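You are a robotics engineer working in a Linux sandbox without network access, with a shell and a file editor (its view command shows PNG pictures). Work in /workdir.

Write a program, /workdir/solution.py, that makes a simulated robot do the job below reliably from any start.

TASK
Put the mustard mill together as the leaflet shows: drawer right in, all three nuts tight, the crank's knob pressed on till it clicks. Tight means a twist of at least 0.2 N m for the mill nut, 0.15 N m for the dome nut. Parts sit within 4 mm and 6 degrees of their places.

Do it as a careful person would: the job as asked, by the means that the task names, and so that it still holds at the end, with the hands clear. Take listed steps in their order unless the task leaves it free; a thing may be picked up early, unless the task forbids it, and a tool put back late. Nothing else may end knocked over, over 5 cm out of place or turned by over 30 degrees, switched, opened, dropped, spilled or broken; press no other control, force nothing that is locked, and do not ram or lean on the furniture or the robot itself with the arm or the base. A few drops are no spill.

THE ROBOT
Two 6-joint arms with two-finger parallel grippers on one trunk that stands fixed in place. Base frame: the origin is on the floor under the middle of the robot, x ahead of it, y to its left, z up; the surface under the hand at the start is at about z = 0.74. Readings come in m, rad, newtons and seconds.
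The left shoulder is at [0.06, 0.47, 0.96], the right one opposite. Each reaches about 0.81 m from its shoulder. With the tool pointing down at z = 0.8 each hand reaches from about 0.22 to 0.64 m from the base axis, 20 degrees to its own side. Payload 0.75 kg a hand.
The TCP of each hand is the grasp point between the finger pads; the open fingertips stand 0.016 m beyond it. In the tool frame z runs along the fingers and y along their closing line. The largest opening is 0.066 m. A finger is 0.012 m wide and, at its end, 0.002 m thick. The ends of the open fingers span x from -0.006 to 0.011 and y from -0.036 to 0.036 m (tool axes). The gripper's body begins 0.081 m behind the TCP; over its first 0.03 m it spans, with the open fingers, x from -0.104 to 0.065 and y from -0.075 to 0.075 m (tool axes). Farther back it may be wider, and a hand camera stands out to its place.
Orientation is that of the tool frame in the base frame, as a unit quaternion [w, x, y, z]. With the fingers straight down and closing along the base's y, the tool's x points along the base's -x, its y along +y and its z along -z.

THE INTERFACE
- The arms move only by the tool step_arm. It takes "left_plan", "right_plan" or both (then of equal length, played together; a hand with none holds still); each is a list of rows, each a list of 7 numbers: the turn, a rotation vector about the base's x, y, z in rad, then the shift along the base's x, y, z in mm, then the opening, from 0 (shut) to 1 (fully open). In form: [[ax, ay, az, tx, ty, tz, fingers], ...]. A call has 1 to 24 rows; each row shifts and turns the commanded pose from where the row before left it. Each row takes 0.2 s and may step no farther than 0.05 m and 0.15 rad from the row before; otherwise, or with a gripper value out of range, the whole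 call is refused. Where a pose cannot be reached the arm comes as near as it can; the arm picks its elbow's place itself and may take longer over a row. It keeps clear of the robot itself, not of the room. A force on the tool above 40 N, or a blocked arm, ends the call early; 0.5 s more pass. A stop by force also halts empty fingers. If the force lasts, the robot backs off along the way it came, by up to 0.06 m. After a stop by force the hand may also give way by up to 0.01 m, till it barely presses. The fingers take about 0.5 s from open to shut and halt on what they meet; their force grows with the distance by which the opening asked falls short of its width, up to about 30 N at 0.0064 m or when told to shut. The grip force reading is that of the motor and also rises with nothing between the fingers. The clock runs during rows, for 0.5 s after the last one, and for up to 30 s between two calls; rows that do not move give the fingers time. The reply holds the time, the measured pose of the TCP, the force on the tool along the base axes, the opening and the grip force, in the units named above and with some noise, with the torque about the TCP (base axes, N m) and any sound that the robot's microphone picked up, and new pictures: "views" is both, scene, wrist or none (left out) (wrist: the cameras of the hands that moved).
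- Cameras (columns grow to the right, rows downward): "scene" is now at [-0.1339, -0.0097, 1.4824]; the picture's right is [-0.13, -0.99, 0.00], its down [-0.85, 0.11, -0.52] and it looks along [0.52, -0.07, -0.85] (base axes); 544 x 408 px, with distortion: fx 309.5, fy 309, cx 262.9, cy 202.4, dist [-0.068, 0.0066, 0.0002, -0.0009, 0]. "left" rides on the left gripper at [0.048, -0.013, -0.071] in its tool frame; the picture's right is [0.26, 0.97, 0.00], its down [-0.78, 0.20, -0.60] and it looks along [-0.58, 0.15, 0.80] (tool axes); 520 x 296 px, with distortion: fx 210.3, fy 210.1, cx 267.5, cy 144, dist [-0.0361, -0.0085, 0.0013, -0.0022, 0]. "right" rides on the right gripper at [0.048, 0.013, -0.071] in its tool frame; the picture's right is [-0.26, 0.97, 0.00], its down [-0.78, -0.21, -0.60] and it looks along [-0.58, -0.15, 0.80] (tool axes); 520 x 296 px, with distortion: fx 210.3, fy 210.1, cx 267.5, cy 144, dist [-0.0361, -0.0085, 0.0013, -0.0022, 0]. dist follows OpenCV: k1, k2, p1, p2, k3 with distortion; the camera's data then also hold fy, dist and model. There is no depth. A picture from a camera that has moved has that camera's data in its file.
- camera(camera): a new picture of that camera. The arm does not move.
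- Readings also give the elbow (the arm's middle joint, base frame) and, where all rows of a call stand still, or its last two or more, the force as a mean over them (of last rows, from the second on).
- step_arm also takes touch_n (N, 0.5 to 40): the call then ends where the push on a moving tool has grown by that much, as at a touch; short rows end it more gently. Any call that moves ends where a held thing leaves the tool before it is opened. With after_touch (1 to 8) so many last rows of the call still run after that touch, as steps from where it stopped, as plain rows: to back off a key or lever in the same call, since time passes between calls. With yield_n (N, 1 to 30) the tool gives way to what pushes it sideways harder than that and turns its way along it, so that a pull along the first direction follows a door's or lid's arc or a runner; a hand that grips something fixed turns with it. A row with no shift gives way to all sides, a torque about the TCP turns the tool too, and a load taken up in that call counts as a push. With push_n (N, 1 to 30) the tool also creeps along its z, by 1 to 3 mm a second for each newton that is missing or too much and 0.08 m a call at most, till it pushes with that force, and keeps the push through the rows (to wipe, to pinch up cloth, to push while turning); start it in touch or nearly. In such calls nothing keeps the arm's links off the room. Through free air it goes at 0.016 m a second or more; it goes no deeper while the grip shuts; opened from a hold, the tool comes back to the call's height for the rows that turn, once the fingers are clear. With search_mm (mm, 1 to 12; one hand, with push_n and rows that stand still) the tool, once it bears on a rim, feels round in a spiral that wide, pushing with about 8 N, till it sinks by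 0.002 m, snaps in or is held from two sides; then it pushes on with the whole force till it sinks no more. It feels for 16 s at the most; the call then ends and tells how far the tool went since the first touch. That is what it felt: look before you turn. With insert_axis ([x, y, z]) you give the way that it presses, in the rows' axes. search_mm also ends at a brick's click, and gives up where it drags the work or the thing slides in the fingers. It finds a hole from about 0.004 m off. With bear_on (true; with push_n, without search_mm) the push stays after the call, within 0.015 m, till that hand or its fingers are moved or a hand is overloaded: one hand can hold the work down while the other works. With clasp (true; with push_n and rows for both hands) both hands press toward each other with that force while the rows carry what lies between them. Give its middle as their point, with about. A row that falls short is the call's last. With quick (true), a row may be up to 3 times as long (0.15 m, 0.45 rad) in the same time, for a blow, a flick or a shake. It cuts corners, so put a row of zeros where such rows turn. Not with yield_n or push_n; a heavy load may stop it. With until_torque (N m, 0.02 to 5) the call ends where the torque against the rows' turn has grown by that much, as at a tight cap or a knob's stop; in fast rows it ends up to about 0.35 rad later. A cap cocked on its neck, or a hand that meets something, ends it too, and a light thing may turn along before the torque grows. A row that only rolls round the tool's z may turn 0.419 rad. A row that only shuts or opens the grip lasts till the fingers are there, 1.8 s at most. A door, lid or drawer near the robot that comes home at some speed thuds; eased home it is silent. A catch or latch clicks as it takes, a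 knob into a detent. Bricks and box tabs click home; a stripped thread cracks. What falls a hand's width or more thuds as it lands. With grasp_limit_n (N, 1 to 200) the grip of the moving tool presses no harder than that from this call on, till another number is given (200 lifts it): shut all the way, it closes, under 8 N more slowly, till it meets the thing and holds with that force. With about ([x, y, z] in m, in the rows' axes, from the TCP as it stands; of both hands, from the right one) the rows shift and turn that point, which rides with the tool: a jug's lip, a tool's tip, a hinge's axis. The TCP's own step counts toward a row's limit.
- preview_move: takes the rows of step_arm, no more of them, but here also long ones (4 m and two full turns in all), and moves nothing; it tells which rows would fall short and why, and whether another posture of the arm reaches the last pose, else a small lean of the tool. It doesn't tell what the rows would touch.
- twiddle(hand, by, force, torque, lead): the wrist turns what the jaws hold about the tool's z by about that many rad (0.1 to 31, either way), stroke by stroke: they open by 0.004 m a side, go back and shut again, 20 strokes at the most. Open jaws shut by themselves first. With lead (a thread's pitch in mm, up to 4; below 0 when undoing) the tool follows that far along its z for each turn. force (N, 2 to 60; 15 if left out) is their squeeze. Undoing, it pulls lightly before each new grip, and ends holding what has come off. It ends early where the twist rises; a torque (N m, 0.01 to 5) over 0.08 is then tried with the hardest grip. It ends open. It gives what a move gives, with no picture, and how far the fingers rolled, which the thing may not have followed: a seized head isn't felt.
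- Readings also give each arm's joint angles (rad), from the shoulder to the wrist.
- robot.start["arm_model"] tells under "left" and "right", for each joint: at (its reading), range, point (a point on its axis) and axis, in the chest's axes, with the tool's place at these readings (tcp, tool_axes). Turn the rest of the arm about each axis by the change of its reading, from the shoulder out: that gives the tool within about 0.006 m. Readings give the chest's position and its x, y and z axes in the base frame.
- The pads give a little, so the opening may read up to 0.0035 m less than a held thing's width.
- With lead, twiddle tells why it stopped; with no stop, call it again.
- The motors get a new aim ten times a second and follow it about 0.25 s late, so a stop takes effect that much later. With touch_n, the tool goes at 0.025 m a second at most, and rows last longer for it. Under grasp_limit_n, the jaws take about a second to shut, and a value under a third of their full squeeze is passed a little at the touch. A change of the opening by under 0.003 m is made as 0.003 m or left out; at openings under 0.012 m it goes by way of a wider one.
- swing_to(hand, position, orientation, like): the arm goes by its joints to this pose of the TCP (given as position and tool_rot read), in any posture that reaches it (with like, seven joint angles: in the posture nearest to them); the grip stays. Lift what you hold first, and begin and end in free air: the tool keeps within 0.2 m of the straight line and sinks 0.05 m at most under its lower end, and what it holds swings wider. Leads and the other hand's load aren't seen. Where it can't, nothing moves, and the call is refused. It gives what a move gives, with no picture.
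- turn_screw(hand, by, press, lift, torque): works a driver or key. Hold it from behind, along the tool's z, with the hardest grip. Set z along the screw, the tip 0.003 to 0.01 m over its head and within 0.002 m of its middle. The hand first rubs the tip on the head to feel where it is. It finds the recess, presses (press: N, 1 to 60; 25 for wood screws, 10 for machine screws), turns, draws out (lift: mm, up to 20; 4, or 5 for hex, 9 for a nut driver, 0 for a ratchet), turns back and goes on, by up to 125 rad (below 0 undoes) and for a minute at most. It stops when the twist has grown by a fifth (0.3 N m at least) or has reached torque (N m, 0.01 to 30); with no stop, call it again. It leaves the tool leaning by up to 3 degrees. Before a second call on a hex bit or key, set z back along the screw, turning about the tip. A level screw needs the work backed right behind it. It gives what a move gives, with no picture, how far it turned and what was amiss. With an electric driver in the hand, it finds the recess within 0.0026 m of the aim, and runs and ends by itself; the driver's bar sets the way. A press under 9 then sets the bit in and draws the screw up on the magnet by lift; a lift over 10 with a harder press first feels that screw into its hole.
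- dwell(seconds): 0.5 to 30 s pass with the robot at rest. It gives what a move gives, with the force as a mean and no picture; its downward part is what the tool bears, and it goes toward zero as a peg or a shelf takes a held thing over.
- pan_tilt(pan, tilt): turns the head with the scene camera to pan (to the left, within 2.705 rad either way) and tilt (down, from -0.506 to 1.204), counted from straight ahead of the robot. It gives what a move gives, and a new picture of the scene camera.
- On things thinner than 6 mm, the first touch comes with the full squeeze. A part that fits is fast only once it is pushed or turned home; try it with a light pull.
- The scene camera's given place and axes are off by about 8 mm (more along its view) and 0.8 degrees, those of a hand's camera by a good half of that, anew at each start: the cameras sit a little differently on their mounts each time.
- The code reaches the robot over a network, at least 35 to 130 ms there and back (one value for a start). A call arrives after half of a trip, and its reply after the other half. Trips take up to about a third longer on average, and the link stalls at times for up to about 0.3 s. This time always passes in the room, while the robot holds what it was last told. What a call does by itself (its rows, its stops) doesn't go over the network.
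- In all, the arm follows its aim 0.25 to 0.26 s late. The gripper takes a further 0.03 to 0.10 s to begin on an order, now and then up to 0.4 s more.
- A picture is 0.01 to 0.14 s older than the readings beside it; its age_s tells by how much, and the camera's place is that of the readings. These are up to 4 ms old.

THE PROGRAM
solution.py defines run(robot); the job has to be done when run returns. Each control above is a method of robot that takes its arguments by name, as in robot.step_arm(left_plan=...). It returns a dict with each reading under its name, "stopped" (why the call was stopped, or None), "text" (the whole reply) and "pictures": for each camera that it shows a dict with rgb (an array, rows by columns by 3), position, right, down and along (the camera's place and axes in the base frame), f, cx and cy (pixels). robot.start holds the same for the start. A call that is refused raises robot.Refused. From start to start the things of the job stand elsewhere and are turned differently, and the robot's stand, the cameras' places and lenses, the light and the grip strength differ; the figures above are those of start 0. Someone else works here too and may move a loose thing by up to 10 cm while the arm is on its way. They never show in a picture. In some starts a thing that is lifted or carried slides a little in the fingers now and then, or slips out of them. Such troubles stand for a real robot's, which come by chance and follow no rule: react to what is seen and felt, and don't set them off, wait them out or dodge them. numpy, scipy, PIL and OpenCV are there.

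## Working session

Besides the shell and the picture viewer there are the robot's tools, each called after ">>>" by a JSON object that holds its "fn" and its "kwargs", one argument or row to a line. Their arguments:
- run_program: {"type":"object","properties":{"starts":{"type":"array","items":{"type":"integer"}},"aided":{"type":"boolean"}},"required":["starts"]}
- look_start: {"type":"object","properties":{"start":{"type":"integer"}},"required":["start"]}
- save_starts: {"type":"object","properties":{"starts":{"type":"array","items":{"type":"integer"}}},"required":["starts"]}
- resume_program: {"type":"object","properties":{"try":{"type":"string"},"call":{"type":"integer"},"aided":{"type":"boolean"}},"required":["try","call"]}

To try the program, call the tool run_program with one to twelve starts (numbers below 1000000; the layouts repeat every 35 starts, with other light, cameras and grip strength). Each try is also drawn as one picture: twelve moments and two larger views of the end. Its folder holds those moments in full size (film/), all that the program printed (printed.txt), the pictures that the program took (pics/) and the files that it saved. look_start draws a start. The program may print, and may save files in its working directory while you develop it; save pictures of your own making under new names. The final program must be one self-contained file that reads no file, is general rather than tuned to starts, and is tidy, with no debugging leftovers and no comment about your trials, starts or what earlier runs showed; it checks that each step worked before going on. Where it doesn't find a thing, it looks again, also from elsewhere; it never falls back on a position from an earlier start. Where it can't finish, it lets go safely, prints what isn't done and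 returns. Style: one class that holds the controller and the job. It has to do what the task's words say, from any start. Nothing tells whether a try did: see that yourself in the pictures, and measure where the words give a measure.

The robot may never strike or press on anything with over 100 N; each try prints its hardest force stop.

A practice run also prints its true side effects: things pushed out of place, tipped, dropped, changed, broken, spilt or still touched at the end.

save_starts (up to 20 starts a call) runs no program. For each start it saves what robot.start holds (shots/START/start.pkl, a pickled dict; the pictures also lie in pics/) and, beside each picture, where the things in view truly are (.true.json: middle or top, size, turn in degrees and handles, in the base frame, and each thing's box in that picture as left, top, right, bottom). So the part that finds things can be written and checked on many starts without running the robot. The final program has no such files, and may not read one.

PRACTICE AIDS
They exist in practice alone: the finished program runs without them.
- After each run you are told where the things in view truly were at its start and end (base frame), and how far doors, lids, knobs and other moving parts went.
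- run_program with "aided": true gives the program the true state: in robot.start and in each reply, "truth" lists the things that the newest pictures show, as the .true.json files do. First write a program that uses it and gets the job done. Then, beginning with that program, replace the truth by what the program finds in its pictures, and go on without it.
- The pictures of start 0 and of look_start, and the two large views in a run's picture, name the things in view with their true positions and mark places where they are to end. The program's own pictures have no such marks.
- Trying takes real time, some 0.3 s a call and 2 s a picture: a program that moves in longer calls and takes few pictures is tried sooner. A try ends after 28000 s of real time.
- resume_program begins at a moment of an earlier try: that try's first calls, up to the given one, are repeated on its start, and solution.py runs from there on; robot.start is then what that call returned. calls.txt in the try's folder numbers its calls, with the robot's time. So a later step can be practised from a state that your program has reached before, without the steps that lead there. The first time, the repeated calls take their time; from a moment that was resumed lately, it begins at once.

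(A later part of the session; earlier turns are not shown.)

```bash
cd /workdir && cat src/i_find.py src/c0_hand.py x_dev.py t_ck.py t_dry.py ev.sh
```

```text
    # ------------------------------------------------------------ finding the mill and the parts

    def find_mill(self):
        """Finds the board and the leaflet with the head's camera, then the mill on the board with each hand's."""
        for hand in HANDS:
            self.take_command(hand)
            self.travel(hand)
        for pan, tilt in ((-0.1, 0.85), (-0.4, 0.95), (0.3, 0.95), (0.0, 0.65)):
            picture = picture_of(self.call('pan_tilt', pan=pan, tilt=tilt)['pictures']['scene'])
            board_, contrast = white_sheet(picture, inverse(picture.given), BOARD_TOP,
                                           lattice(range(300, 720, 7), range(-380, 380, 7), [748]), range(-15, 16, 3))
            if contrast > 0.25:
                break
        else:
            raise RuntimeError('the work board is not to be seen')
        self.believe('base', 'board', inverse(board_), adjoint(board_) @ doubt_of(np.eye(4), (0.3, 0.3, 2), (12, 12, 4)) @ adjoint(board_).T)
        self.believe('scene camera', 'base', picture.given, doubt_of(np.eye(4), 0.6, (5, 5, 8)))
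        for name in ('board', 'mill'):
            self.observe('scene', picture, name)
        view = inverse(self.where('scene camera'))
        self.leaflet = moved(LEAFLET, white_sheet(picture, view, SHEET, lattice(range(170, 320, 5), range(-200, 200, 5), [0]), range(-20, 21, 2))[0])
        for hand in HANDS:
            sightings = (seen for seen in self.survey([hand], MILL_SKIN[::40] * (1.2, 1.2, 1), 6, 0) if 'mill' in seen)
            if len(list(itertools.islice(sightings, 2))) < 2:
                raise RuntimeError(f"the {hand} hand's camera does not find the mill")

    def survey(self, hands, spots, most, enough):
        """Takes pictures from above, each from where it shows most of the spots not well seen so far; yields what each showed."""
        solids, options = self.obstacles()[0], []
        places = lattice(range(-280, 121, 80), range(-400, 401, 80), [190]) + self.chance.uniform(-20, 20, 3) * (1, 1, 0)
        for hand, place, azimuth, lean in itertools.product(hands, places, range(0, 360, 30), (0, 25)):
            tool = pose(place, aimed(azimuth, lean))
            camera, cost = tool @ self.poses[hand + ' camera'], strain(self.joints_to(hand, tool))
            if cost < 2.5:
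                rays = spots - camera[:3, 3]
                ahead = rays @ camera[:3, :3]
                shown = (np.abs(ahead[:, :2]) < ahead[:, 2:] * (1.15, 0.62)).all(1)
                shown &= cast(moved(fingers(WIDEST, grow=3), tool), camera[:3, 3], rays)[0] > 1
                options.append((hand, tool, shown * np.minimum(300 / np.linalg.norm(rays, axis=1), 1) ** 3 * (1 - cost / 10)))
        wanted = np.where(ground_under(spots)[:, 2] < 0, 0.5, 1)
        while options and most:
            hand, tool, worth = options.pop(np.argmax([worth @ wanted for _, _, worth in options]))
            if worth @ wanted < enough:
                return
            if self.burden(hand, [(backed(tool, -25), WIDEST)], self.obstacles()) == np.inf:
                continue
            if min(self.clearance(hand, self.joints_to(hand, tool), gripper(WIDEST), self.obstacles(hand=OTHER[hand]))) < 60:
                self.travel(OTHER[hand])
            self.arms[hand].opening = WIDEST
            self.travel(hand, tool)
            seen = self.look(hand)
            eye = self.where(hand + ' camera')[:3, 3]
            rays = spots - eye
            wanted = wanted * (1 - 0.7 * worth * ((1 - cast(solids, eye, rays)[0]) * np.linalg.norm(rays, axis=1) < 25))
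            options = [option for option in options if apart(option[1], tool)[0] > 90]
            most -= 1
            yield seen

    def lie_of(self, name):
        """A part's pose over the board."""
        return inverse(self.where('board')) @ self.where(name)

    def best_find(self, name, guesses, studies, sway=None):
        furniture, sort = moved(self.furniture([name]), inverse(self.where('board'))), sort_of(name)
        finds = [refined(sort, m, sway or (10 if sort == 'crank' or 0.1 < abs(m[2, 2]) < 0.9 else 0.5), studies, furniture) for m in guesses]
        self.note_finds(name, finds)
        return max(finds, key=lambda find: find.score, default=Find(0, None, None))

    def search(self, names, region, lasts):
        """Surveys a region and takes each part to be where it fits best, the plain cases first; gives the scores."""
        spots = lattice(np.arange(*region[:2], 35) + 10, np.arange(*region[2:], 35) + 10, [10])
        views = [self.view for _ in self.survey(HANDS, spots, 16, 4)]
        studies, scores = [study_of(view, moved(self.furniture(), inverse(self.where('board')))) for view in views], {}
        for least, name in itertools.product((0.9, 0.5), names):
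            if name not in scores and studies:
                guesses = [lasts[name]] if name in lasts else []
                find = self.best_find(name, guesses + list(itertools.islice(proposals(sort_of(name), studies, region), 7)), studies)
                if find.score > least:
                    scores[name] = find.score
                    self.parts.add(name)
                    self.believe(name, 'board', find.pose, find.doubt + doubt_of(pose(kind_of(name).middle), 1, 1))
                    for study in studies:
                        take_in(study, moved(bare(kind_of(name).shape), find.pose))
        return scores

    def inspect(self, name):
        """Looks closely at a part from two sides and settles how it lies; tells whether it is there."""
        middle, m, views = kind_of(name).middle, self.lie_of(name), []
        target, across = apply(self.where(name), middle), m[:3, 1]
        for _ in range(2):
            for hand in sorted(HANDS, key=lambda hand: np.linalg.norm(self.where(hand + ' shoulder')[:3, 3] - target)):
                self.travel(OTHER[hand])
                if self.post(hand, target, across, 25, 50):
                    self.look(hand)
                    views.append(self.view)
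                    across = (target - self.where(hand + ' camera')[:3, 3]) * (1, 1, 0)
                    break
        if not views:
            return True
        studies = [study_of(view, moved(self.furniture([name]), inverse(self.where('board')))) for view in views]
        flat = m @ turned_about(middle, turn_between(Z, m[2, :3])) if m[2, 2] > 0.8 else m
        guesses = [m, flat] + [flat @ turned_about(middle, turn(axis, 15)) for axis in (X, -X, Y, -Y)]
        finds = [self.best_find(name, guesses, studies, 6)]
        if name == 'knob' and m[2, 2] < 0.8:
            finds.append(self.best_find(name, [finds[0].pose @ turned_about(middle, turn(Y, 180))], studies, 6))
            self.note('HOLE', [(f.score, hole_shown(f.pose, views)) for f in finds])
            finds.sort(key=lambda find: -find.score - 3 * hole_shown(find.pose, views))
        find = self.best_find(name, [finds[0].pose], studies, 3)
        if find.score > 0.7:
            self.believe(name, 'board', find.pose, find.doubt + doubt_of(pose(middle), 1, 1))
        return find.score > 0.7

    def find_parts(self):
        """Searches for the parts that are missing: round where they were last, then all over the table and from other places."""
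        lasts = {name: self.lie_of(name) for name in PARTS if name in self.poses}
        for attempt in range(5):
            missing, region = [name for name in PARTS if name not in self.parts], SEARCHED
            if not missing:
                return
            if attempt < 2 and all(name in self.poses for name in missing):
                places = np.array([apply(lasts.get(name, self.lie_of(name)), kind_of(name).middle)[:2] for name in missing])
                region = np.stack([places.min(0) - 125, places.max(0) + 125], 1).ravel()
            for name, score in self.search(missing, region, lasts).items():
                plain = score > 1 and name not in ('crank', 'bridge') and abs(self.poses[name][2, 2]) > 0.99
                if not plain and not self.inspect(name):
                    self.parts.remove(name)
        if len(self.parts) < len(PARTS):
            raise RuntimeError(f"the {' and the '.join(sorted(set(PARTS) - self.parts))} cannot be found")



# ---------------------------------------------------------------- the gripper, in the tool's frame

PAD, WIDEST = np.array([4.5, 0.0, 8.0]), 66.0
FINGER_BEND = ((9.5, 14.2, 0.1, 1.5), (-0.3, 14.2, 0.1, 1.5), (20.1, -38.7, 5.3, 24.9), (-30.4, -68.7, 8.5, 24.9),
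               (20.0, -80.0, 9.5, 24.9))
KNUCKLE = ((19, -39, 5.3, 25.5), (27.2, -46, 5.3, 25.5), (29.5, -52, 5.3, 25.5), (28, -57, 5.3, 25.5), (20, -64, 5.3, 25.5))


def finger_corners(outline_, width, side, grow=0.0):
    """The outline's points are (x, z, inner y, outer y), with y counted from the pad."""
    return np.array([(x + grow * np.sign(x - PAD[0]), side * (width / 2 + y), z + grow * (z > 0))
                     for x, z, inner, outer in outline_ for y in (inner - grow, outer + grow)])


def fingers(width, colour=FINGER, grow=0.0):
    """Both fingers at this opening, with the edges that the hand's camera sees."""
    parts = []
    for side in (1, -1):
        wedge = finger_corners(FINGER_BEND, width, side, grow)
        parts += [block(wedge, colour), block(finger_corners(KNUCKLE, width, side), FINGER),
                  line(wedge[0], wedge[2], spacing=1.1), line(wedge[1], wedge[5]), line(wedge[2], wedge[6], spacing=3)]
    return join(*parts)


def solid(corners):
    """A convex obstacle, with its corners as points."""
    corners = np.asarray(corners, float)
    return join(block(corners, FINGER), edges(corners, 0 * corners, 0))


def cuboid(*spans):
    return solid(list(itertools.product(*spans)))


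@functools.cache
def gripper(width):
    """All of the hand that could touch something, with a margin round its body."""
    tips = [finger_corners(FINGER_BEND, width, side) for side in (1, -1)]
    return join(*(solid(tip + np.outer(tip[:, 2] > 0, 1.5 * Z)) for tip in tips),
                *(solid(finger_corners(KNUCKLE, width, side)) for side in (1, -1)),
                cuboid((-30, 30), (-80, 80), (-115, -77)), cuboid((25, 68), (-38, 38), (-110, -58)),
                cuboid((-109, -25), (-32, 32), (-125, -77)), cuboid((-42, 42), (-42, 42), (-235, -110)))


@functools.cache
def hand_skin(width):
    """Points all over the hand."""
    body = gripper(width)
    grid = np.stack(np.meshgrid(*(np.arange(a, b, 7.0) for a, b in zip(body.points.min(0), body.points.max(0)))), -1).reshape(-1, 3)
    depth = np.min([(planes[:, :3] @ grid.T + planes[:, 3:]).max(0) for planes, _, _ in body.blocks], 0)
    return np.concatenate([body.points, grid[np.abs(depth) < 3.5]])


import pickle, time, os, traceback, sys
np.set_printoptions(precision=1, suppress=True, linewidth=200)
TRUTH_NAMES = {'mill drawer': 'drawer', 'grinding ring': 'ring', 'grinding cone': 'cone', 'brass hopper': 'hopper', 'black pillar': 'pillar',
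               'mill bridge': 'bridge', 'mill nut': 'mill nut', 'red crank': 'crank', 'dome nut': 'dome nut', 'crank knob': 'knob'}
LOG = open('log.txt', 'w')
class Dev(MillAssembler):
    calls = 0; shots = 0; loud = 1; _all = []; _line = []; _dots = []; axis = None
    def __init__(s, robot):
        super().__init__(robot)
        body = [o for o in robot.start.get('truth', []) if o['name'] == 'mill body']
        if body: s.axis = np.array([body[0]['centre'][0] * 1000 + 28, body[0]['centre'][1] * 1000, 748])
    def say(s, *a):
        print(f'[{s.calls} {s.readings["clock"]:.0f}s]', *a, file=LOG, flush=True)
    def note(s, *a, truth=()):
        if a[0] == 'TROUBLE': a = (*a, [f'{f.name}:{f.lineno}' for f in traceback.extract_tb(a[1].__traceback__)[1:] if f.name not in ('call',)][:7])
        s.say(*a, *[str(s.true(n)).split('|')[0] for n in truth])
    def note_finds(s, name, finds):
        out = []
        for f in sorted(finds, key=lambda f: -f.score):
            if all((mismatch(kind_of(name), f.pose, g.pose) > (4, 6)).any() for g in out): out.append(f)
        s.say('FINDS', name, ' | '.join(f'{f.score:.2f} {apply(f.pose, kind_of(name).middle).round().astype(int)} t{angle_between(f.pose[:3, 2], Z):.0f} y{heading(f.pose[:3, 0 if f.pose[2, 2] > .9 else 2]):.0f}' for f in out[:3]), '||', str(s.true(name, out[0].pose)).split('|')[0].split(':')[-1] if out else '')
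    def call(s, control, **k):
        s.calls += 1
        r = super().call(control, **k)
        extra = {key: v for key, v in r.items() if not key.startswith(('left_', 'right_', 'chest', 'head', 'left joints', 'right joints')) and key not in ('clock', 'text', 'pictures', 'truth', 'taken') and v}
        if extra: s.say('REPLY', extra)
        return r
    def snap(s, camera):
        s.shots += 1
        return super().snap(camera)
    def measure(s, camera, picture, name, but=()):
        out = super().measure(camera, picture, name, but); s._all.append(out[0])
        return out
    def observe(s, camera, picture, name, but=()):
        before = inverse(s.where(camera + ' camera')) @ s.where(name)
        around = s.scenery(camera, [name, *s.members(name, but)])
        shape = s.shape_of(name, but); s._all = []
        ok = super().observe(camera, picture, name, but); f = s._all[0]
        if len(s._all) > 1 and s._all[1].match > max(f.match + 0.1, 0.45 if name != 'mill' else 0.6): f = s._all[1]; s.say('JUMP', name, round(s._all[0].match, 2))
        mid = pose(kind_of(name).middle if name in s.parts else TOP * Z * (name == 'mill'))
        d = apart(before @ mid, f.view @ mid)
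        if f.count: s._line.append(f'{name}{"" if ok else "!"} {f.match:.2f}/{f.count:.0f} {d[0]:.1f}mm {d[1]:.1f}d')
        sm = visible_edges(picture, moved(shape, f.view), around)
        if len(sm.points):
            pl, w = edge_candidates(picture, sm, 2)
            s._dots.append((sm.pixels, (np.minimum(2 * w, 1) * np.exp(-.5 * (pl / .8) ** 2)).max(1)))
        s._pic = picture
        return ok
    def look(s, hand, *names):
        s._line = []; s._dots = []
        seen = super().look(hand, *names)
        s.say('look', hand[0], '; '.join(s._line))
        ok, png = cv2.imencode('.png', s._pic.rgb.astype(np.uint8))
        pickle.dump(dict(png=png, dots=s._dots, label='; '.join(s._line), lens=s._pic.lens, camera=s.view.camera, hands=tuple(s.view.hands), board=s.where('board'), leaflet=tuple(s.leaflet),
                         parts={n: s.where(n) for n in s.parts}, truth=s.readings.get('truth'), axis=s.axis), open(f'fit_{s.calls:04d}.pkl', 'wb'))
        return seen
    def checkpoint(s, tag):
        d = {k: v for k, v in s.__dict__.items() if k not in ('robot', '_pic', 'view', '_all', '_dots', '_line')}
        d['leaflet'] = tuple(s.leaflet); d['readings'] = {k: v for k, v in s.readings.items() if k != 'pictures'}
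        d['arms'] = {h: {**a.__dict__, 'way_back': a.way_back and tuple(a.way_back)} for h, a in s.arms.items()}
        pickle.dump(d, open(f'ck_{tag}.pkl', 'wb')); s.say('CHECKPOINT', tag, 'call', s.calls, 'shots', s.shots, 'cpu', round(time.process_time()))
    @classmethod
    def restore(cls, robot, path):
        s = cls.__new__(cls); s.__dict__.update(pickle.load(open(path, 'rb'))); s.leaflet = Shape(*s.leaflet); s.robot = robot
        s.arms = {h: SimpleNamespace(**{**a, 'way_back': a['way_back'] and Step(*a['way_back'])}) for h, a in s.arms.items()}
        s.readings.update(robot.start); s.resumed = True
        return s
    resumed = False
    def find_mill(s):
        if not s.resumed: super().find_mill(); s.say('MILL', inverse(s.where('base'))[:3, 3], s.axis); s.checkpoint('mill')
    def find_parts(s):
        n = s.calls; super().find_parts()
        if s.calls > n: s.checkpoint(f'found{s.calls}')
    def true(s, name, m=None):
        if s.axis is None: return None
        want = [k for k, v in TRUTH_NAMES.items() if v == name.rstrip(' 12')][0]
        m = s.lie_of(name) if m is None else m; c = apply(m, kind_of(name).middle)
        os_ = [(np.array(o['centre']) * 1000 - s.axis, o) for o in s.readings.get('truth', []) + (s.robot.start.get('truth', []) if not s.fitted and not s.tried else []) if o['name'] == want]
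        if not os_: return None
        p, o = min(os_, key=lambda a: np.linalg.norm(a[0] - c))
        return f'{name}: true {p} yaw {o["yaw"]} tilt {o["tilt"]} | believed {c} tilt {angle_between(m[:3, 2], Z):.1f} yaw {heading(m[:3, 0]):.0f}'
    def inspect(s, name):
        s.say('INSPECT', name); return super().inspect(name)
    def move(s, c):
        T = c.seat @ kind_of(c.name).holds[c.number].tool; P = s.where(c.name) @ c.taken
        s.say('PLAN', c.name, c.hand, c.step.on, c.seat[:3, 3], f'cost {c.cost:.1f} pick az {heading(P[:3, 2]):.0f} lean {angle_between(P[:3, 2], -Z):.0f} place az {heading(T[:3, 2]):.0f} lean {angle_between(T[:3, 2], -Z):.0f}')
        super().move(c); s.say('MOVED', s.true(c.name), np.array(s.shortfall(c.name))); s.checkpoint(f'moved{s.calls}')
    def lift(s, hand):
        s.say('width', s.width(hand)); super().lift(hand)
    def secure(s, name):
        super().secure(name); s.checkpoint(name.replace(' ', ''))
    def point_crank(s):
        super().point_crank(); s.say('POINTED', s.true('crank')); s.checkpoint(f'pointed{s.calls}')
    def post(s, hand, target, *a, **k):
        ok = super().post(hand, target, *a, **k); T = s.where(hand)
        s.say('post', ok, hand, f'az {heading(T[:3, 2]):.0f} lean {angle_between(T[:3, 2], -Z):.0f} back {np.linalg.norm(T[:3, 3] - target):.0f}'); return ok
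    def pass_gate(s, name, seat, step, gate, *a):
        n = s.calls; super().pass_gate(name, seat, step, gate, *a); s.say('PASSED', name, round(gate), 'calls', s.calls - n)
    def slide(s, hand, tool, *a, **k):
        super().slide(hand, tool, *a, **k)
        n = s.arms[hand].load
        if n: s.say('   at', s.where(n)[:3, 3], 'miss', s.where(n)[:3, 3] - (tool @ s.poses[n])[:3, 3], f'tilt {angle_between(s.where(n)[:3, 2], Z):.1f} yaw {heading(s.where(n)[:3, 0]):.1f}', 'F', np.array(s.readings[hand + '_force']))
import sys; _a=sys.argv; sys.argv=['t_dry.py']; exec(open('/workdir/t_dry.py').read()); sys.argv=_a
def load(path):
    r=R(); r.start={}; s=Dev.restore(r,path); s.ev=[]; return s
import sys; ks=list(map(int,sys.argv[1:])); sys.argv[0]='y'; exec(open('/workdir/t_plan.py').read())
Dev0=Dev
class Refused(Exception): pass
R.Refused=Refused
class Dev(Dev0):
    ev=None; worst=0; rows=0
    def say(s,*a):
        if a[0] in ('TROUBLE',) and len([e for e in s.ev if 'TROUBLE' in e])<2: s.ev.append(' '.join(map(str,(*a,s.unsure))))
        if a[0]=='friction': s.ev.append(f'arc {a[1][0]}{a[2]}:{a[3]-a[4]}')
        if a[0]=='LEAD': s.ev.append(f'lead {a[1][0][0]}{a[1][1]},{a[1][2]}:{a[2]:.0f}/{a[3]}')
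        if a[0]=='PRESS': s.ev.append(f'press {a[2][0]}{a[3]}:{a[1]:.1f}')
        if a[0]=='post' and not a[1]: s.ev.append('nopost '+str(s.unsure))
    def checkpoint(s,t): pass
    def find_mill(s): pass
    def find_parts(s):
        for n in PARTS: s.parts.add(n)
    def take_command(s,h): pass
    def drive(s,hand,path,free=True,force=(0,0,0)):
        s.arms[hand].joints=np.array(path[-1]); s.poses[hand+' joints']=tool_at(path[-1]); s.rows+=len(path)
        for q in path:
            if ((q<LIMITS[:,0])|(q>LIMITS[:,1])).any(): s.ev.append(f'LIMIT {s.unsure} {q}'); break
        if force[2]<-10: s.sounds.append('snap')
        s.readings['stopped']=None
    def set_opening(s,hand,o):
        s.arms[hand].opening=o; s.readings[hand+'_gripper_width']=min(o,66)/1000
    def grip(s,hand,name,w): s.set_opening(hand,w)
    def look(s,hand,*names): return {s.arms[hand].load,'mill',*names}
    def twist_after(s,hand,name,tools):
        s.follow(hand,tools); 
        if s.width(hand)>30: return 0
        s.poses[name][2,3]=THREADS[sort_of(name)][0]; return 1
for k in ks:
    t0=time.time(); s=setup(k); s.ev=[]
    import io
    b=io.StringIO()
    with contextlib.redirect_stdout(b): s.assemble()
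    print(k,s.axis[:2].astype(int),s.rows,'|'.join(s.ev),f'{time.time()-t0:.0f}s',b.getvalue().replace('The mustard mill is put together.','OK').strip().split('\n')[-1][:100],flush=True)
# usage: ev.sh run [pattern]   main events
grep -h "${2:-PLAN\|TROUBLE\|MOVED\|REPLY\|LEAD\|PRESS\|POINTED\|friction}" runs/$1/log.txt | sed 's/  */ /g; s/\[ /[/g; s/; the commanded pose is now the measured one//; s/ believed / b /; s/stopped in row/row/' | cut -c1-${3:-170}
```

```bash
cd /workdir && for k in 7 1 8; do echo "== $k"; grep -n "LEAD\|POINTED\|TROUBLE\|PRESS\|REPLY\|force " runs/037_start$k/log.txt | sed 's/  */ /g' | cut -c1-200 | awk '/LEAD/{f=1} f' | tail -42; done
```

```text
== 7
531:[936 1644s] LEAD ('left', 70, 0) 3.7888156651849254 3
544:[986 1726s] TROUBLE the grip missed the dome nut ['put_on:1854', 'secure:2013', 'secure:1838', 'tighten:1578', 'grip:1212']
557:[1021 1816s] LEAD ('left', 70, 15) 3.715361222706022 3
633:[1249 2161s] LEAD ('left', 45, 0) 21.76015244537812 41
638:[1261 2187s] LEAD ('right', 45, 0) 22.704122392991525 22
643:[1275 2220s] POINTED crank: true [ 0. -41. 166.] yaw -92.0 tilt 0 | believed [ 0.2 -40.3 166.7] tilt 1.1 yaw -92
668:[1305 2260s] PRESS 2.731730661961384 right [45, 15]
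670:[1316 2280s] force 4 [-1.1 0.3 3.6]
671:[1317 2282s] force 8 [2.3 1.6 6.7]
672:[1318 2282s] force 12 [-5.4 -4. 7. ]
673:[1319 2284s] force 16 [ 8.3 6.4 16.5]
674:[1320 2284s] force 20 [-8.9 -7.7 10.7]
675:[1321 2286s] REPLY {'heard': 'snap'}
676:[1321 2286s] force 24 [ 9.7 7.1 21.8]
679:[1324 2288s] LEAD ('right', 58, 0) 2.8508235382020883 2
684:[1339 2310s] LEAD ('right', 58, 0) 2.8510921533169027 2
689:[1354 2326s] LEAD ('right', 58, 0) 2.850836493493525 2
694:[1366 2341s] LEAD ('right', 58, 0) 2.8507302722552765 2
699:[1380 2356s] LEAD ('right', 58, 0) 2.8514738140842275 2
704:[1394 2373s] LEAD ('right', 58, 0) 2.8511214689910105 2
709:[1405 2387s] TROUBLE the crank does not stay as the leaflet shows it ['point_crank:2015', 'point_crank:1650']
710:[1411 2400s] LEAD ('right', 58, 0) 2.8509123441868107 2
715:[1424 2418s] LEAD ('right', 58, 0) 2.8510437279911485 2
720:[1439 2436s] LEAD ('right', 58, 0) 2.851312685345781 2
725:[1454 2452s] LEAD ('right', 58, 0) 2.8510922174121345 2
730:[1469 2469s] POINTED crank: true [ 0. -40. 166.] yaw -92.0 tilt 0 | believed [ 0.3 -39.3 166.8] tilt 0.8 yaw -92
== 1
588:[1002 1685s] LEAD ('left', 70, 0) 6.7632443705292165 6
673:[1276 2065s] LEAD ('left', 45, 0) 21.77568749955693 43
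678:[1295 2096s] LEAD ('right', 45, 0) 24.717654052953268 24
683:[1312 2130s] LEAD ('right', 58, 0) 2.804171275811221 2
688:[1323 2143s] LEAD ('right', 58, 0) 2.8001975523538687 2
693:[1334 2154s] LEAD ('right', 58, 0) 2.7981576114188664 2
698:[1349 2169s] LEAD ('right', 58, 0) 2.798120038374765 2
703:[1360 2180s] TROUBLE the crank does not stay as the leaflet shows it ['point_crank:2015', 'point_crank:1650']
704:[1364 2189s] POINTED crank: true [ -1. -38. 166.] yaw -91.0 tilt 0 | believed [ -0.7 -37.6 166.9] tilt 0.7 yaw -91
730:[1394 2229s] PRESS 3.927182752762666 right [30, 25]
732:[1405 2248s] force 4 [5.8 3.9 8.2]
733:[1406 2249s] force 8 [-9.2 -7.6 5.9]
734:[1407 2250s] force 12 [ 0. -1.3 11.2]
735:[1408 2251s] force 16 [-7. -6.5 11.8]
736:[1409 2252s] force 20 [-6.4 -4.7 13.5]
737:[1410 2253s] REPLY {'heard': 'snap'}
738:[1410 2253s] force 24 [ 9.4 6. 22.5]
741:[1413 2256s] LEAD ('right', 58, 0) 2.8058230251277143 2
746:[1424 2272s] POINTED crank: true [ -1. -37. 166.] yaw -91.0 tilt 0 | believed [ -1. -36.9 167.1] tilt 0.7 yaw -92
== 8
517:[945 1504s] LEAD ('left', 70, 0) 3.7667670547115293 3
524:[974 1551s] TROUBLE the grip missed the dome nut ['put_on:1854', 'secure:2013', 'secure:1838', 'tighten:1578', 'grip:1212']
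547:[1020 1679s] LEAD ('left', 45, 0) 2.7243212162232355 2
656:[1365 2112s] LEAD ('left', 45, 0) 20.753218129119265 41
661:[1377 2135s] LEAD ('right', 45, 0) 23.7115820448678 23
666:[1393 2169s] LEAD ('right', 58, 0) 3.8153750050071116 3
671:[1407 2187s] LEAD ('right', 58, 0) 2.809284810485688 2
676:[1423 2204s] LEAD ('right', 58, 0) 2.807830609569973 2
681:[1438 2219s] LEAD ('right', 58, 0) 2.8060098893699212 2
686:[1453 2235s] TROUBLE the crank does not stay as the leaflet shows it ['point_crank:2015', 'point_crank:1650']
687:[1459 2248s] LEAD ('right', 58, 0) 2.8091754821299713 2
692:[1475 2268s] LEAD ('right', 58, 0) 2.804827679528832 2
697:[1490 2283s] POINTED crank: true [ 0. -39. 166.] yaw -91.0 tilt 0 | believed [ 0.2 -37.4 167.6] tilt 1.0 yaw -92
764:[1571 2393s] TROUBLE the knob does not go in ['put_on:1861', 'move:2009', 'move:1508', 'place:1484', 'pass_gate:2020', 'pass_gate:1468']
812:[1632 2499s] PRESS 4.070820623467727 right [45, 35]
814:[1643 2518s] force 4 [4.7 3.2 8.7]
815:[1644 2519s] force 8 [-2.3 -2.3 7.3]
816:[1645 2520s] force 12 [-3.7 -3. 10.2]
817:[1646 2521s] force 16 [ 5.3 2.8 14.9]
818:[1647 2522s] REPLY {'heard': 'snap'}
819:[1647 2522s] force 20 [-2.9 -3. 15.2]
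821:[1650 2525s] TROUBLE the knob does not click ['put_on:1854', 'secure:2013', 'secure:1842', 'press_knob:1681']
843:[1682 2612s] LEAD ('right', 58, 0) 3.744827746958679 3
848:[1695 2632s] POINTED crank: true [ 2. -38. 166.] yaw -89.0 tilt 0 | believed [ 1.4 -38. 167.5] tilt 1.3 yaw -89
```

```bash
cd /workdir && sed -n '676,700p' runs/037_start7/log.txt | sed 's/  */ /g' | cut -c1-200; echo; sed -n '698,830p' runs/037_start8/log.txt | sed 's/  */ /g' | cut -c1-190
```

```text
[1321 2286s] force 24 [ 9.7 7.1 21.8]
[1324 2288s] look r right 0.93/151 0.2mm 0.0d; mill 0.59/395 0.8mm 0.4d; board 0.98/15 0.6mm 0.1d; crank 0.69/114 3.3mm 4.0d; knob 0.53/64 3.2mm 2.4d
[1324 2288s] CHECKPOINT knob call 1324 shots 324 cpu 200
[1324 2288s] LEAD ('right', 58, 0) 2.8508235382020883 2
[1326 2295s] look r right 0.93/147 0.2mm 0.1d; mill 0.68/199 0.7mm 0.2d; crank 0.63/58 1.9mm 2.6d
[1331 2300s] look r right 0.95/147 0.2mm 0.1d; mill 0.70/210 0.7mm 0.0d; crank 0.74/61 0.2mm 0.2d
[1336 2305s] look r right 0.94/142 0.1mm 0.1d; mill 0.69/234 0.8mm 0.2d; crank 0.75/50 1.6mm 2.4d
[1339 2310s] look r right 0.92/147 0.2mm 0.1d; mill 0.73/190 0.5mm 0.2d; crank 0.78/40 0.2mm 0.3d
[1339 2310s] LEAD ('right', 58, 0) 2.8510921533169027 2
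[1341 2312s] look r right 0.92/147 0.3mm 0.1d; mill 0.73/188 0.1mm 0.2d; crank 0.82/44 0.1mm 0.4d
[1346 2316s] look r right 0.95/147 0.2mm 0.1d; mill 0.69/217 0.4mm 0.2d; crank 0.64/62 0.3mm 0.2d
[1351 2321s] look r right 0.92/139 0.1mm 0.1d; mill 0.69/230 0.6mm 0.1d; crank 0.71/53 1.5mm 2.1d
[1354 2326s] look r right 0.93/147 0.2mm 0.1d; mill 0.76/183 0.4mm 0.2d; crank 0.82/40 0.2mm 0.4d
[1354 2326s] LEAD ('right', 58, 0) 2.850836493493525 2
[1356 2329s] look r right 0.92/147 0.2mm 0.1d; mill 0.73/188 0.4mm 0.2d; crank 0.81/44 0.1mm 0.3d
[1358 2331s] look r right 0.95/147 0.2mm 0.1d; mill 0.69/213 0.2mm 0.1d; crank 0.70/60 0.4mm 0.9d
[1363 2336s] look r right 0.94/141 0.1mm 0.1d; mill 0.69/236 0.5mm 0.1d; crank 0.73/52 1.7mm 2.5d
[1366 2341s] look r right 0.93/147 0.2mm 0.1d; mill 0.74/180 0.6mm 0.3d; crank 0.81/39 0.1mm 0.3d
[1366 2341s] LEAD ('right', 58, 0) 2.8507302722552765 2
[1368 2344s] look r right 0.92/147 0.2mm 0.1d; mill 0.72/187 0.3mm 0.2d; crank 0.79/45 0.1mm 0.4d
[1372 2347s] look r right 0.95/147 0.2mm 0.1d; mill 0.70/211 0.2mm 0.2d; crank 0.71/60 0.3mm 0.2d
[1377 2352s] look r right 0.93/144 0.1mm 0.1d; mill 0.71/229 0.6mm 0.1d; crank 0.74/50 1.5mm 2.1d
[1380 2356s] look r right 0.94/147 0.2mm 0.1d; mill 0.76/189 0.3mm 0.2d; crank 0.82/41 0.2mm 0.3d
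[1380 2356s] LEAD ('right', 58, 0) 2.8514738140842275 2
[1382 2359s] look r right 0.93/147 0.2mm 0.1d; mill 0.73/191 0.6mm 0.2d; crank 0.77/45 0.2mm 0.7d

[1490 2283s] CHECKPOINT pointed1490 call 1490 shots 354 cpu 217
[1490 2283s] PLAN knob right crank [ -2.5 -78.5 163.2] cost 3.2 pick az 18 lean 6 place az 43 lean 90
[1492 2290s] look r right 0.95/144 0.1mm 0.1d; mill 0.71/22 1.1mm 0.1d; knob 0.86/80 2.2mm 0.8d
[1496 2293s] look r right 0.94/144 0.1mm 0.1d; mill! 0.76/5 0.9mm 0.1d; knob 0.78/97 1.1mm 0.9d
[1499 2296s] width 24.5
[1500 2298s] at [ -74.8 -354.5 41.7] miss [-0.4 0.8 -0.2] tilt 93.2 yaw 20.6 F [-0.5 -1.2 -6.9]
[1501 2298s] look r knob 0.87/85 2.7mm 3.0d; mill 0.65/41 4.4mm 0.5d
[1505 2313s] post True left az -60 lean 45 back 131
[1506 2313s] look l left 0.97/84 0.0mm 0.0d; board! 0.99/7 0.5mm 0.1d; knob 0.80/29 0.7mm 0.1d
[1507 2313s] look r knob 0.88/85 0.4mm 0.2d
[1508 2313s] look r knob 0.88/85 0.2mm 0.1d; crank 0.86/18 1.9mm 2.4d
[1509 2315s] at [ -3.2 -79.5 185. ] miss [-0.7 -1. -2.5] tilt 0.6 yaw 43.1 F [-0.6 0.8 2.7]
[1510 2315s] look l left 0.98/91 0.0mm 0.0d; board! 0.99/5 0.1mm 0.0d; knob 0.79/28 0.3mm 0.0d; crank 0.70/84 0.6mm 2.6d
[1511 2316s] at [ -2. -79.2 184. ] miss [ 0.6 -0.7 -0.5] tilt 0.4 yaw 42.9 F [ 0. -0.6 4.2]
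[1512 2316s] at [ -3. -77.6 183.5] miss [-0.5 0.8 1.5] tilt 0.3 yaw 43.1 F [2.3 0.4 4.2]
[1513 2318s] at [ -2. -79.2 177.2] miss [ 0.6 -0.7 3.7] tilt 0.5 yaw 42.9 F [-1.3 -1.5 6.4]
[1515 2323s] at [ -1.9 -78.2 193.6] miss [0.6 0.3 1.1] tilt 0.7 yaw 42.9 F [ 9.7 4.8 -6.7]
[1516 2323s] look r knob 0.86/85 0.2mm 0.1d; crank 0.85/23 0.2mm 1.0d
[1517 2324s] at [ -2.8 -78.6 187.2] miss [-0.3 -0.1 -0.3] tilt 0.2 yaw 43.2 F [0.4 1. 4. ]
[1518 2324s] look l left 0.98/90 0.0mm 0.0d; board! 0.98/5 0.2mm 0.1d; knob 0.77/28 0.8mm 0.1d; crank 0.76/83 0.2mm 1.8d
[1519 2326s] at [ -1.6 -78.6 184.2] miss [ 0.9 -0.1 -0.3] tilt 0.2 yaw 42.9 F [0.7 0.9 4.9]
[1520 2326s] at [ -3. -78.5 181.9] miss [-0.4 0. -0.1] tilt 0.2 yaw 43.1 F [1.2 1.3 3.4]
[1521 2328s] at [ -1.8 -76.2 178.3] miss [0.8 2.2 4.8] tilt 0.6 yaw 43.5 F [-7. -6.1 5.3]
[1523 2333s] at [ -3.1 -77.5 193.3] miss [-0.6 0.9 0.8] tilt 0.6 yaw 43.5 F [ 8. 4.6 -7.2]
[1524 2333s] look r knob 0.87/85 0.1mm 0.0d; crank 0.89/23 0.8mm 1.3d
[1525 2334s] at [ -3.2 -77.8 189.4] miss [0.4 0.6 1.9] tilt 0.7 yaw 43.7 F [0.8 2.8 3.7]
[1526 2334s] look l left 0.98/91 0.0mm 0.0d; board! 0.96/5 0.3mm 0.1d; knob 0.81/28 0.2mm 0.0d; crank 0.76/84 1.5mm 3.0d
[1527 2336s] at [ -4.3 -78.7 182.3] miss [-0.8 -0.4 -2.2] tilt 0.2 yaw 43.0 F [ 2.6 -1. 4.5]
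[1528 2336s] at [ -3.5 -77.1 183.3] miss [0. 1.3 1.3] tilt 0.1 yaw 43.2 F [-7.5 -5. 2.6]
[1529 2338s] at [ -2.8 -80.1 177.5] miss [ 0.7 -1.7 4. ] tilt 0.8 yaw 43.0 F [-0.5 0.5 5.7]
[1531 2343s] at [ -2.3 -78.6 193.9] miss [ 1.2 -0.2 1.4] tilt 0.6 yaw 43.1 F [ 0.5 0.9 -6.9]
[1532 2343s] look r knob 0.85/82 1.3mm 0.6d; crank 0.83/23 1.7mm 2.4d
[1533 2344s] at [ -0.9 -76. 188.7] miss [0.5 1.6 1.2] tilt 0.6 yaw 43.6 F [-7.1 -4.7 3.5]
[1534 2344s] look l left 0.98/87 0.0mm 0.0d; board! 0.98/5 0.3mm 0.1d; knob 0.81/28 0.5mm 0.1d; crank 0.75/81 1.2mm 2.8d
[1535 2346s] at [ -0.1 -79.9 183.6] miss [ 1.3 -2.3 -0.9] tilt 0.3 yaw 43.2 F [2.3 1.2 4.2]
[1536 2346s] at [ -1.7 -78.8 181.5] miss [-0.3 -1.2 -0.5] tilt 0.5 yaw 42.9 F [ 1.1 -0.3 4.5]
[1537 2348s] at [ -0.2 -76.7 177.9] miss [1.2 0.9 4.4] tilt 0.8 yaw 43.2 F [-6.4 -5.5 5.2]
[1539 2353s] at [ -1. -76.6 194.6] miss [0.4 1. 2.1] tilt 0.3 yaw 43.5 F [-0.2 0.1 -7. ]
[1540 2353s] look r knob 0.81/83 0.3mm 0.2d; crank 0.84/21 1.8mm 2.8d
[1541 2354s] at [ -2.9 -79.4 188. ] miss [-0. 0.8 0.5] tilt 0.5 yaw 43.6 F [0.9 0.4 3.7]
[1542 2354s] look l left 0.98/90 0.0mm 0.0d; board! 0.98/5 0.3mm 0.1d; knob 0.82/28 0.2mm 0.0d; crank 0.75/83 1.4mm 2.2d
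[1543 2355s] at [ -3.7 -80.3 184.4] miss [-0.9 -0.2 -0.1] tilt 0.3 yaw 43.6 F [1. 0. 5.]
[1544 2356s] at [ -2.4 -79.2 181.8] miss [ 0.4 1. -0.2] tilt 0.6 yaw 43.9 F [-8. -4.7 3. ]
[1545 2357s] at [ -1.6 -82.9 177.2] miss [ 1.2 -2.7 3.7] tilt 0.9 yaw 42.7 F [ 0.1 -2.5 5.7]
[1547 2363s] at [ -2.9 -80.4 193.4] miss [-0.1 -0.2 0.9] tilt 0.7 yaw 42.8 F [ 0.9 -0.1 -6.9]
[1548 2363s] look r knob 0.84/82 0.1mm 0.1d; crank 0.86/23 1.0mm 1.6d
[1549 2364s] at [ -3.7 -76.4 188.3] miss [-0.1 0.4 0.8] tilt 0.6 yaw 43.2 F [-7.2 -6.4 3.6]
[1550 2364s] look l left 0.98/88 0.0mm 0.0d; board! 0.97/5 0.2mm 0.1d; knob 0.79/29 0.7mm 0.0d; crank 0.76/81 0.9mm 1.1d
[1551 2365s] at [ -3.6 -75.9 184.7] miss [-0. 0.9 0.2] tilt 0.7 yaw 43.0 F [-6.1 -5.1 3.7]
[1552 2366s] at [ -4.6 -77.7 179.5] miss [-1. -0.9 -2.5] tilt 0.6 yaw 43.2 F [0.7 1.1 1.8]
[1553 2367s] at [ -0.8 -76.9 178. ] miss [ 2.8 -0.2 4.5] tilt 0.4 yaw 43.3 F [-7.4 -4.1 5.2]
[1555 2372s] at [ -3.2 -77.4 192.2] miss [ 0.3 -0.6 -0.3] tilt 0.5 yaw 42.9 F [ 7.4 3.2 -6.1]
[1556 2372s] look r knob 0.81/83 0.1mm 0.0d; crank 0.93/25 0.9mm 1.3d
[1557 2374s] at [ 0.8 -78.2 190.1] miss [1.1 0.8 2.6] tilt 0.7 yaw 42.9 F [-7.1 -4.3 4.1]
[1558 2374s] look l left 0.98/86 0.0mm 0.0d; board! 0.97/5 0.3mm 0.1d; knob 0.82/28 0.3mm 0.1d; crank 0.78/87 1.2mm 1.7d
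[1559 2375s] at [ -0.3 -80. 183.5] miss [ 0.1 -1. -1. ] tilt 0.2 yaw 43.2 F [0.3 1.8 3.9]
[1560 2376s] at [ -0.1 -79.3 183.7] miss [ 0.2 -0.3 1.7] tilt 0.5 yaw 42.8 F [-6.3 -6.4 3.9]
[1561 2377s] at [ 0.5 -77.5 177.2] miss [0.9 1.6 3.7] tilt 1.0 yaw 42.9 F [-4.3 -5.5 4.4]
[1563 2382s] at [ -0.2 -78.1 192.6] miss [0.2 0.9 0.1] tilt 0.6 yaw 43.3 F [ 1.3 -1. -7.1]
[1564 2382s] look r knob 0.81/83 0.0mm 0.1d; crank 0.90/23 0.2mm 0.4d
[1565 2384s] at [ -5.5 -79.7 185.1] miss [-0.8 -0.2 -2.4] tilt 1.1 yaw 43.5 F [1.6 0.7 4.4]
[1566 2384s] look l left 0.98/92 0.0mm 0.0d; board! 0.97/5 0.3mm 0.1d; knob 0.70/28 0.6mm 0.0d; crank 0.79/78 0.9mm 1.2d
[1567 2385s] at [ -5.3 -79.1 183.9] miss [-0.6 0.5 -0.6] tilt 0.1 yaw 43.4 F [-7.8 -6.2 2.4]
[1568 2386s] at [ -4.2 -79.6 182.8] miss [0.5 0. 0.8] tilt 0.4 yaw 43.3 F [-8.3 -5. 3.7]
[1569 2387s] at [ -4. -80.5 176.7] miss [ 0.7 -0.9 3.2] tilt 0.6 yaw 43.2 F [-1.2 -0.4 3.8]
[1571 2393s] at [ -4. -80.2 194.2] miss [ 0.7 -0.6 1.7] tilt 0.6 yaw 43.0 F [ 0.2 0.2 -7.2]
[1571 2393s] TROUBLE the knob does not go in ['put_on:1861', 'move:2009', 'move:1508', 'place:1484', 'pass_gate:2020', 'pass_gate:1468']
[1574 2400s] width 24.299999999999997
[1575 2402s] at [ -4. -77.7 227.9] miss [-0.4 1.4 0.8] tilt 1.1 yaw 43.3 F [-0.1 0.1 -6.8]
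[1579 2411s] look r knob 0.86/82 0.2mm 0.3d; mill 0.60/28 1.5mm 0.2d
[1580 2412s] at [ -74.9 -356.4 31.5] miss [-0.5 -1.2 0.6] tilt 93.6 yaw 13.8 F [ 0.2 -0.6 4.5]
[1581 2413s] at [ -72.5 -354.7 30.3] miss [ 1.9 0.5 -0.6] tilt 93.8 yaw 13.9 F [-7. -2.9 2.6]
[1582 2413s] at [ -74. -355. 30.9] miss [0.5 0.3 0. ] tilt 93.8 yaw 12.7 F [ 8.6 1.5 -5.4]
[1583 2415s] at [ -75.7 -354.6 15.8] miss [-1.3 0.7 0.9] tilt 93.7 yaw 16.2 F [0.9 1. 3.5]
[1584 2416s] at [ -75. -354.8 14.6] miss [-0.5 0.5 4.7] tilt 93.8 yaw 15.6 F [-8.5 -1.1 9. ]
[1591 2433s] look r right 0.92/150 0.1mm 0.1d; mill 0.97/39 5.5mm 0.4d; board 0.98/33 0.5mm 0.1d
[1593 2436s] look r right 0.93/150 0.2mm 0.1d; mill 0.58/269 3.9mm 0.6d; board 0.95/39 1.4mm 0.2d
[1596 2444s] look r right 0.93/150 0.1mm 0.0d; board 0.95/31 2.4mm 0.3d
[1598 2448s] look r right 0.90/150 0.1mm 0.1d; mill 0.60/252 3.6mm 0.5d; board 0.98/29 0.2mm 0.1d
[1598 2448s] FINDS knob 1.25 [ -91 -342 12] t90 y151 | 1.14 [ -91 -342 13] t90 y-30 | 0.67 [ -91 -338 13] t90 y-169 || true [ -92. -342. 13.] yaw 60.0 tilt 90 
[1598 2448s] INSPECT knob
[1599 2453s] post True right az -15 lean 15 back 91
[1600 2453s] look r right 0.95/150 0.1mm 0.1d
[1601 2459s] post True right az 75 lean 30 back 90
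[1602 2459s] look r right 0.95/150 0.1mm 0.0d; mill 0.64/317 4.4mm 0.5d; board 0.98/17 0.6mm 0.1d
[1602 2459s] FINDS knob 1.30 [ -90 -341 12] t90 y150 || true [ -92. -342. 13.] yaw 60.0 tilt 90 
[1602 2459s] FINDS knob 1.11 [ -89 -341 12] t93 y-29 || true [ -92. -342. 13.] yaw 60.0 tilt 90 
[1602 2459s] HOLE [(np.float64(1.2963593291556776), np.float32(0.0)), (np.float64(1.1117524404446533), np.float64(-0.08289573325333531))]
[1602 2459s] FINDS knob 1.30 [ -90 -341 12] t90 y150 || true [ -92. -342. 13.] yaw 60.0 tilt 90 
[1602 2459s] CHECKPOINT found1602 call 1602 shots 382 cpu 231
[1602 2459s] PLAN knob right crank [ 5.4 -78.3 163.2] cost 2.9 pick az -24 lean 10 place az 49 lean 80
[1604 2465s] look r right 0.95/144 0.1mm 0.1d; mill! 0.70/10 0.8mm 0.1d; knob 0.97/78 1.8mm 0.6d
[1606 2467s] look r right 0.95/144 0.1mm 0.1d; knob 0.83/92 0.7mm 1.2d
[1612 2472s] width 24.5
[1613 2474s] at [ -76.6 -350.4 42.4] miss [ 0.6 1.4 -0.3] tilt 89.2 yaw 92.4 F [ 0.7 0.2 -6.8]
[1614 2474s] look r knob 0.87/78 0.2mm 0.6d; mill 0.61/28 1.4mm 0.2d
[1618 2489s] post True left az -59 lean 45 back 131
[1619 2489s] JUMP knob 0.67
[1619 2489s] look l left 0.97/82 0.0mm 0.0d; board! 0.99/8 0.3mm 0.1d; knob 0.82/29 0.8mm 5.4d
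[1620 2489s] look r knob 0.85/80 0.1mm 1.3d
[1621 2489s] look r knob 0.83/80 0.0mm 0.0d; crank 0.68/23 5.8mm 7.9d
[1622 2491s] at [ 5.6 -78.9 185.9] miss [ 0.2 -0.6 -1.6] tilt 0.3 yaw 48.9 F [0.7 1.1 3.3]
[1623 2491s] JUMP knob 0.53
[1623 2491s] look l left 0.97/86 0.0mm 0.0d; board! 0.99/5 0.2mm 0.0d; knob 0.72/28 3.4mm 3.3d; crank 0.72/67 6.3mm 7.8d
[1624 2492s] at [ 6.8 -78.7 187. ] miss [ 1.4 -0.4 2.5] tilt 0.5 yaw 48.8 F [-0.9 -0.5 -7. ]
[1625 2493s] at [ 3.9 -78.4 180.1] miss [-1.5 -0.1 -1.9] tilt 0.1 yaw 49.2 F [2.3 0.7 4.1]
[1626 2494s] at [ 5.8 -77.7 174.3] miss [0.4 0.6 0.8] tilt 0.1 yaw 48.9 F [-9.5 -5.2 3.8]
[1626 2494s] PASSED knob 16 calls 6
[1627 2495s] at [ 5.9 -79.2 166.2] miss [ 0.5 -0.9 -0. ] tilt 0.6 yaw 48.5 F [2. 1.9 4.2]
[1628 2496s] at [ 8.2 -79.2 165.7] miss [ 2.8 -0.8 4.5] tilt 0.6 yaw 48.4 F [-9.9 -5.2 4.5]
[1631 2499s] look l left 0.97/110 0.0mm 0.0d; board! 0.97/10 0.8mm 0.2d; knob 0.81/43 2.4mm 0.2d
[1632 2499s] look r right 0.91/142 0.2mm 0.0d; knob 0.89/72 1.0mm 0.7d
[1632 2499s] MOVED knob: true [ 8. -77. 182.] yaw -117.0 tilt 0 | believed [ 8.1 -75.8 181.2] tilt 0.4 yaw 49 [1.1 1.9]
[1632 2499s] CHECKPOINT moved1632 call 1632 shots 391 cpu 233
[1632 2499s] PRESS 4.070820623467727 right [45, 35]
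[1636 2511s] look r right 0.92/150 0.1mm 0.0d; mill 0.73/73 0.6mm 0.4d; board 0.97/12 0.8mm 0.3d; crank 0.76/82 3.2mm 4.6d; knob 0.84/46 7.3mm 5.6d
[1643 2518s] force 4 [4.7 3.2 8.7]
[1644 2519s] force 8 [-2.3 -2.3 7.3]
[1645 2520s] force 12 [-3.7 -3. 10.2]
[1646 2521s] force 16 [ 5.3 2.8 14.9]
[1647 2522s] REPLY {'heard': 'snap'}
[1647 2522s] force 20 [-2.9 -3. 15.2]
[1650 2525s] look r right 0.95/150 0.0mm 0.1d; mill 0.72/42 1.2mm 0.2d; board! 0.97/11 0.7mm 0.2d; crank 0.65/69 3.7mm 4.7d; knob! 0.32/45 2.5mm 2.0d
[1650 2525s] TROUBLE the knob does not click ['put_on:1854', 'secure:2013', 'secure:1842', 'press_knob:1681']
[1655 2538s] look r right 0.88/150 0.2mm 0.1d; mill 0.59/470 3.9mm 0.4d; board 0.97/28 0.4mm 0.1d
[1658 2550s] look l left 0.93/148 0.1mm 0.1d; mill 0.57/574 1.5mm 0.6d; board 0.83/20 1.2mm 0.4d
[1661 2562s] look r right 0.87/150 0.1mm 0.1d; mill 0.61/608 2.9mm 0.3d; board 0.97/25 0.3mm 0.2d
[1663 2568s] look l left 0.91/143 0.0mm 0.0d; mill 0.72/377 2.4mm 0.3d; board 0.94/26 0.3mm 0.2d
[1665 2571s] look r right 0.93/150 0.1mm 0.1d; mill 0.64/459 3.2mm 0.5d; board 0.96/34 0.5mm 0.0d
[1667 2574s] look l left 0.92/148 0.1mm 0.0d; mill 0.68/551 2.6mm 0.4d; board 0.89/21 0.3mm 0.2d
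[1669 2578s] look r right 0.91/145 0.1mm 0.0d; mill 0.71/260 1.3mm 0.3d; board 0.94/28 0.5mm 0.2d
[1671 2582s] look l left 0.89/148 0.1mm 0.1d; mill 0.71/523 2.9mm 0.3d; board 0.94/28 0.5mm 0.3d
[1675 2593s] look r right 0.95/150 0.1mm 0.1d; mill 0.61/545 4.1mm 0.5d; board 0.87/45 1.2mm 0.1d
```

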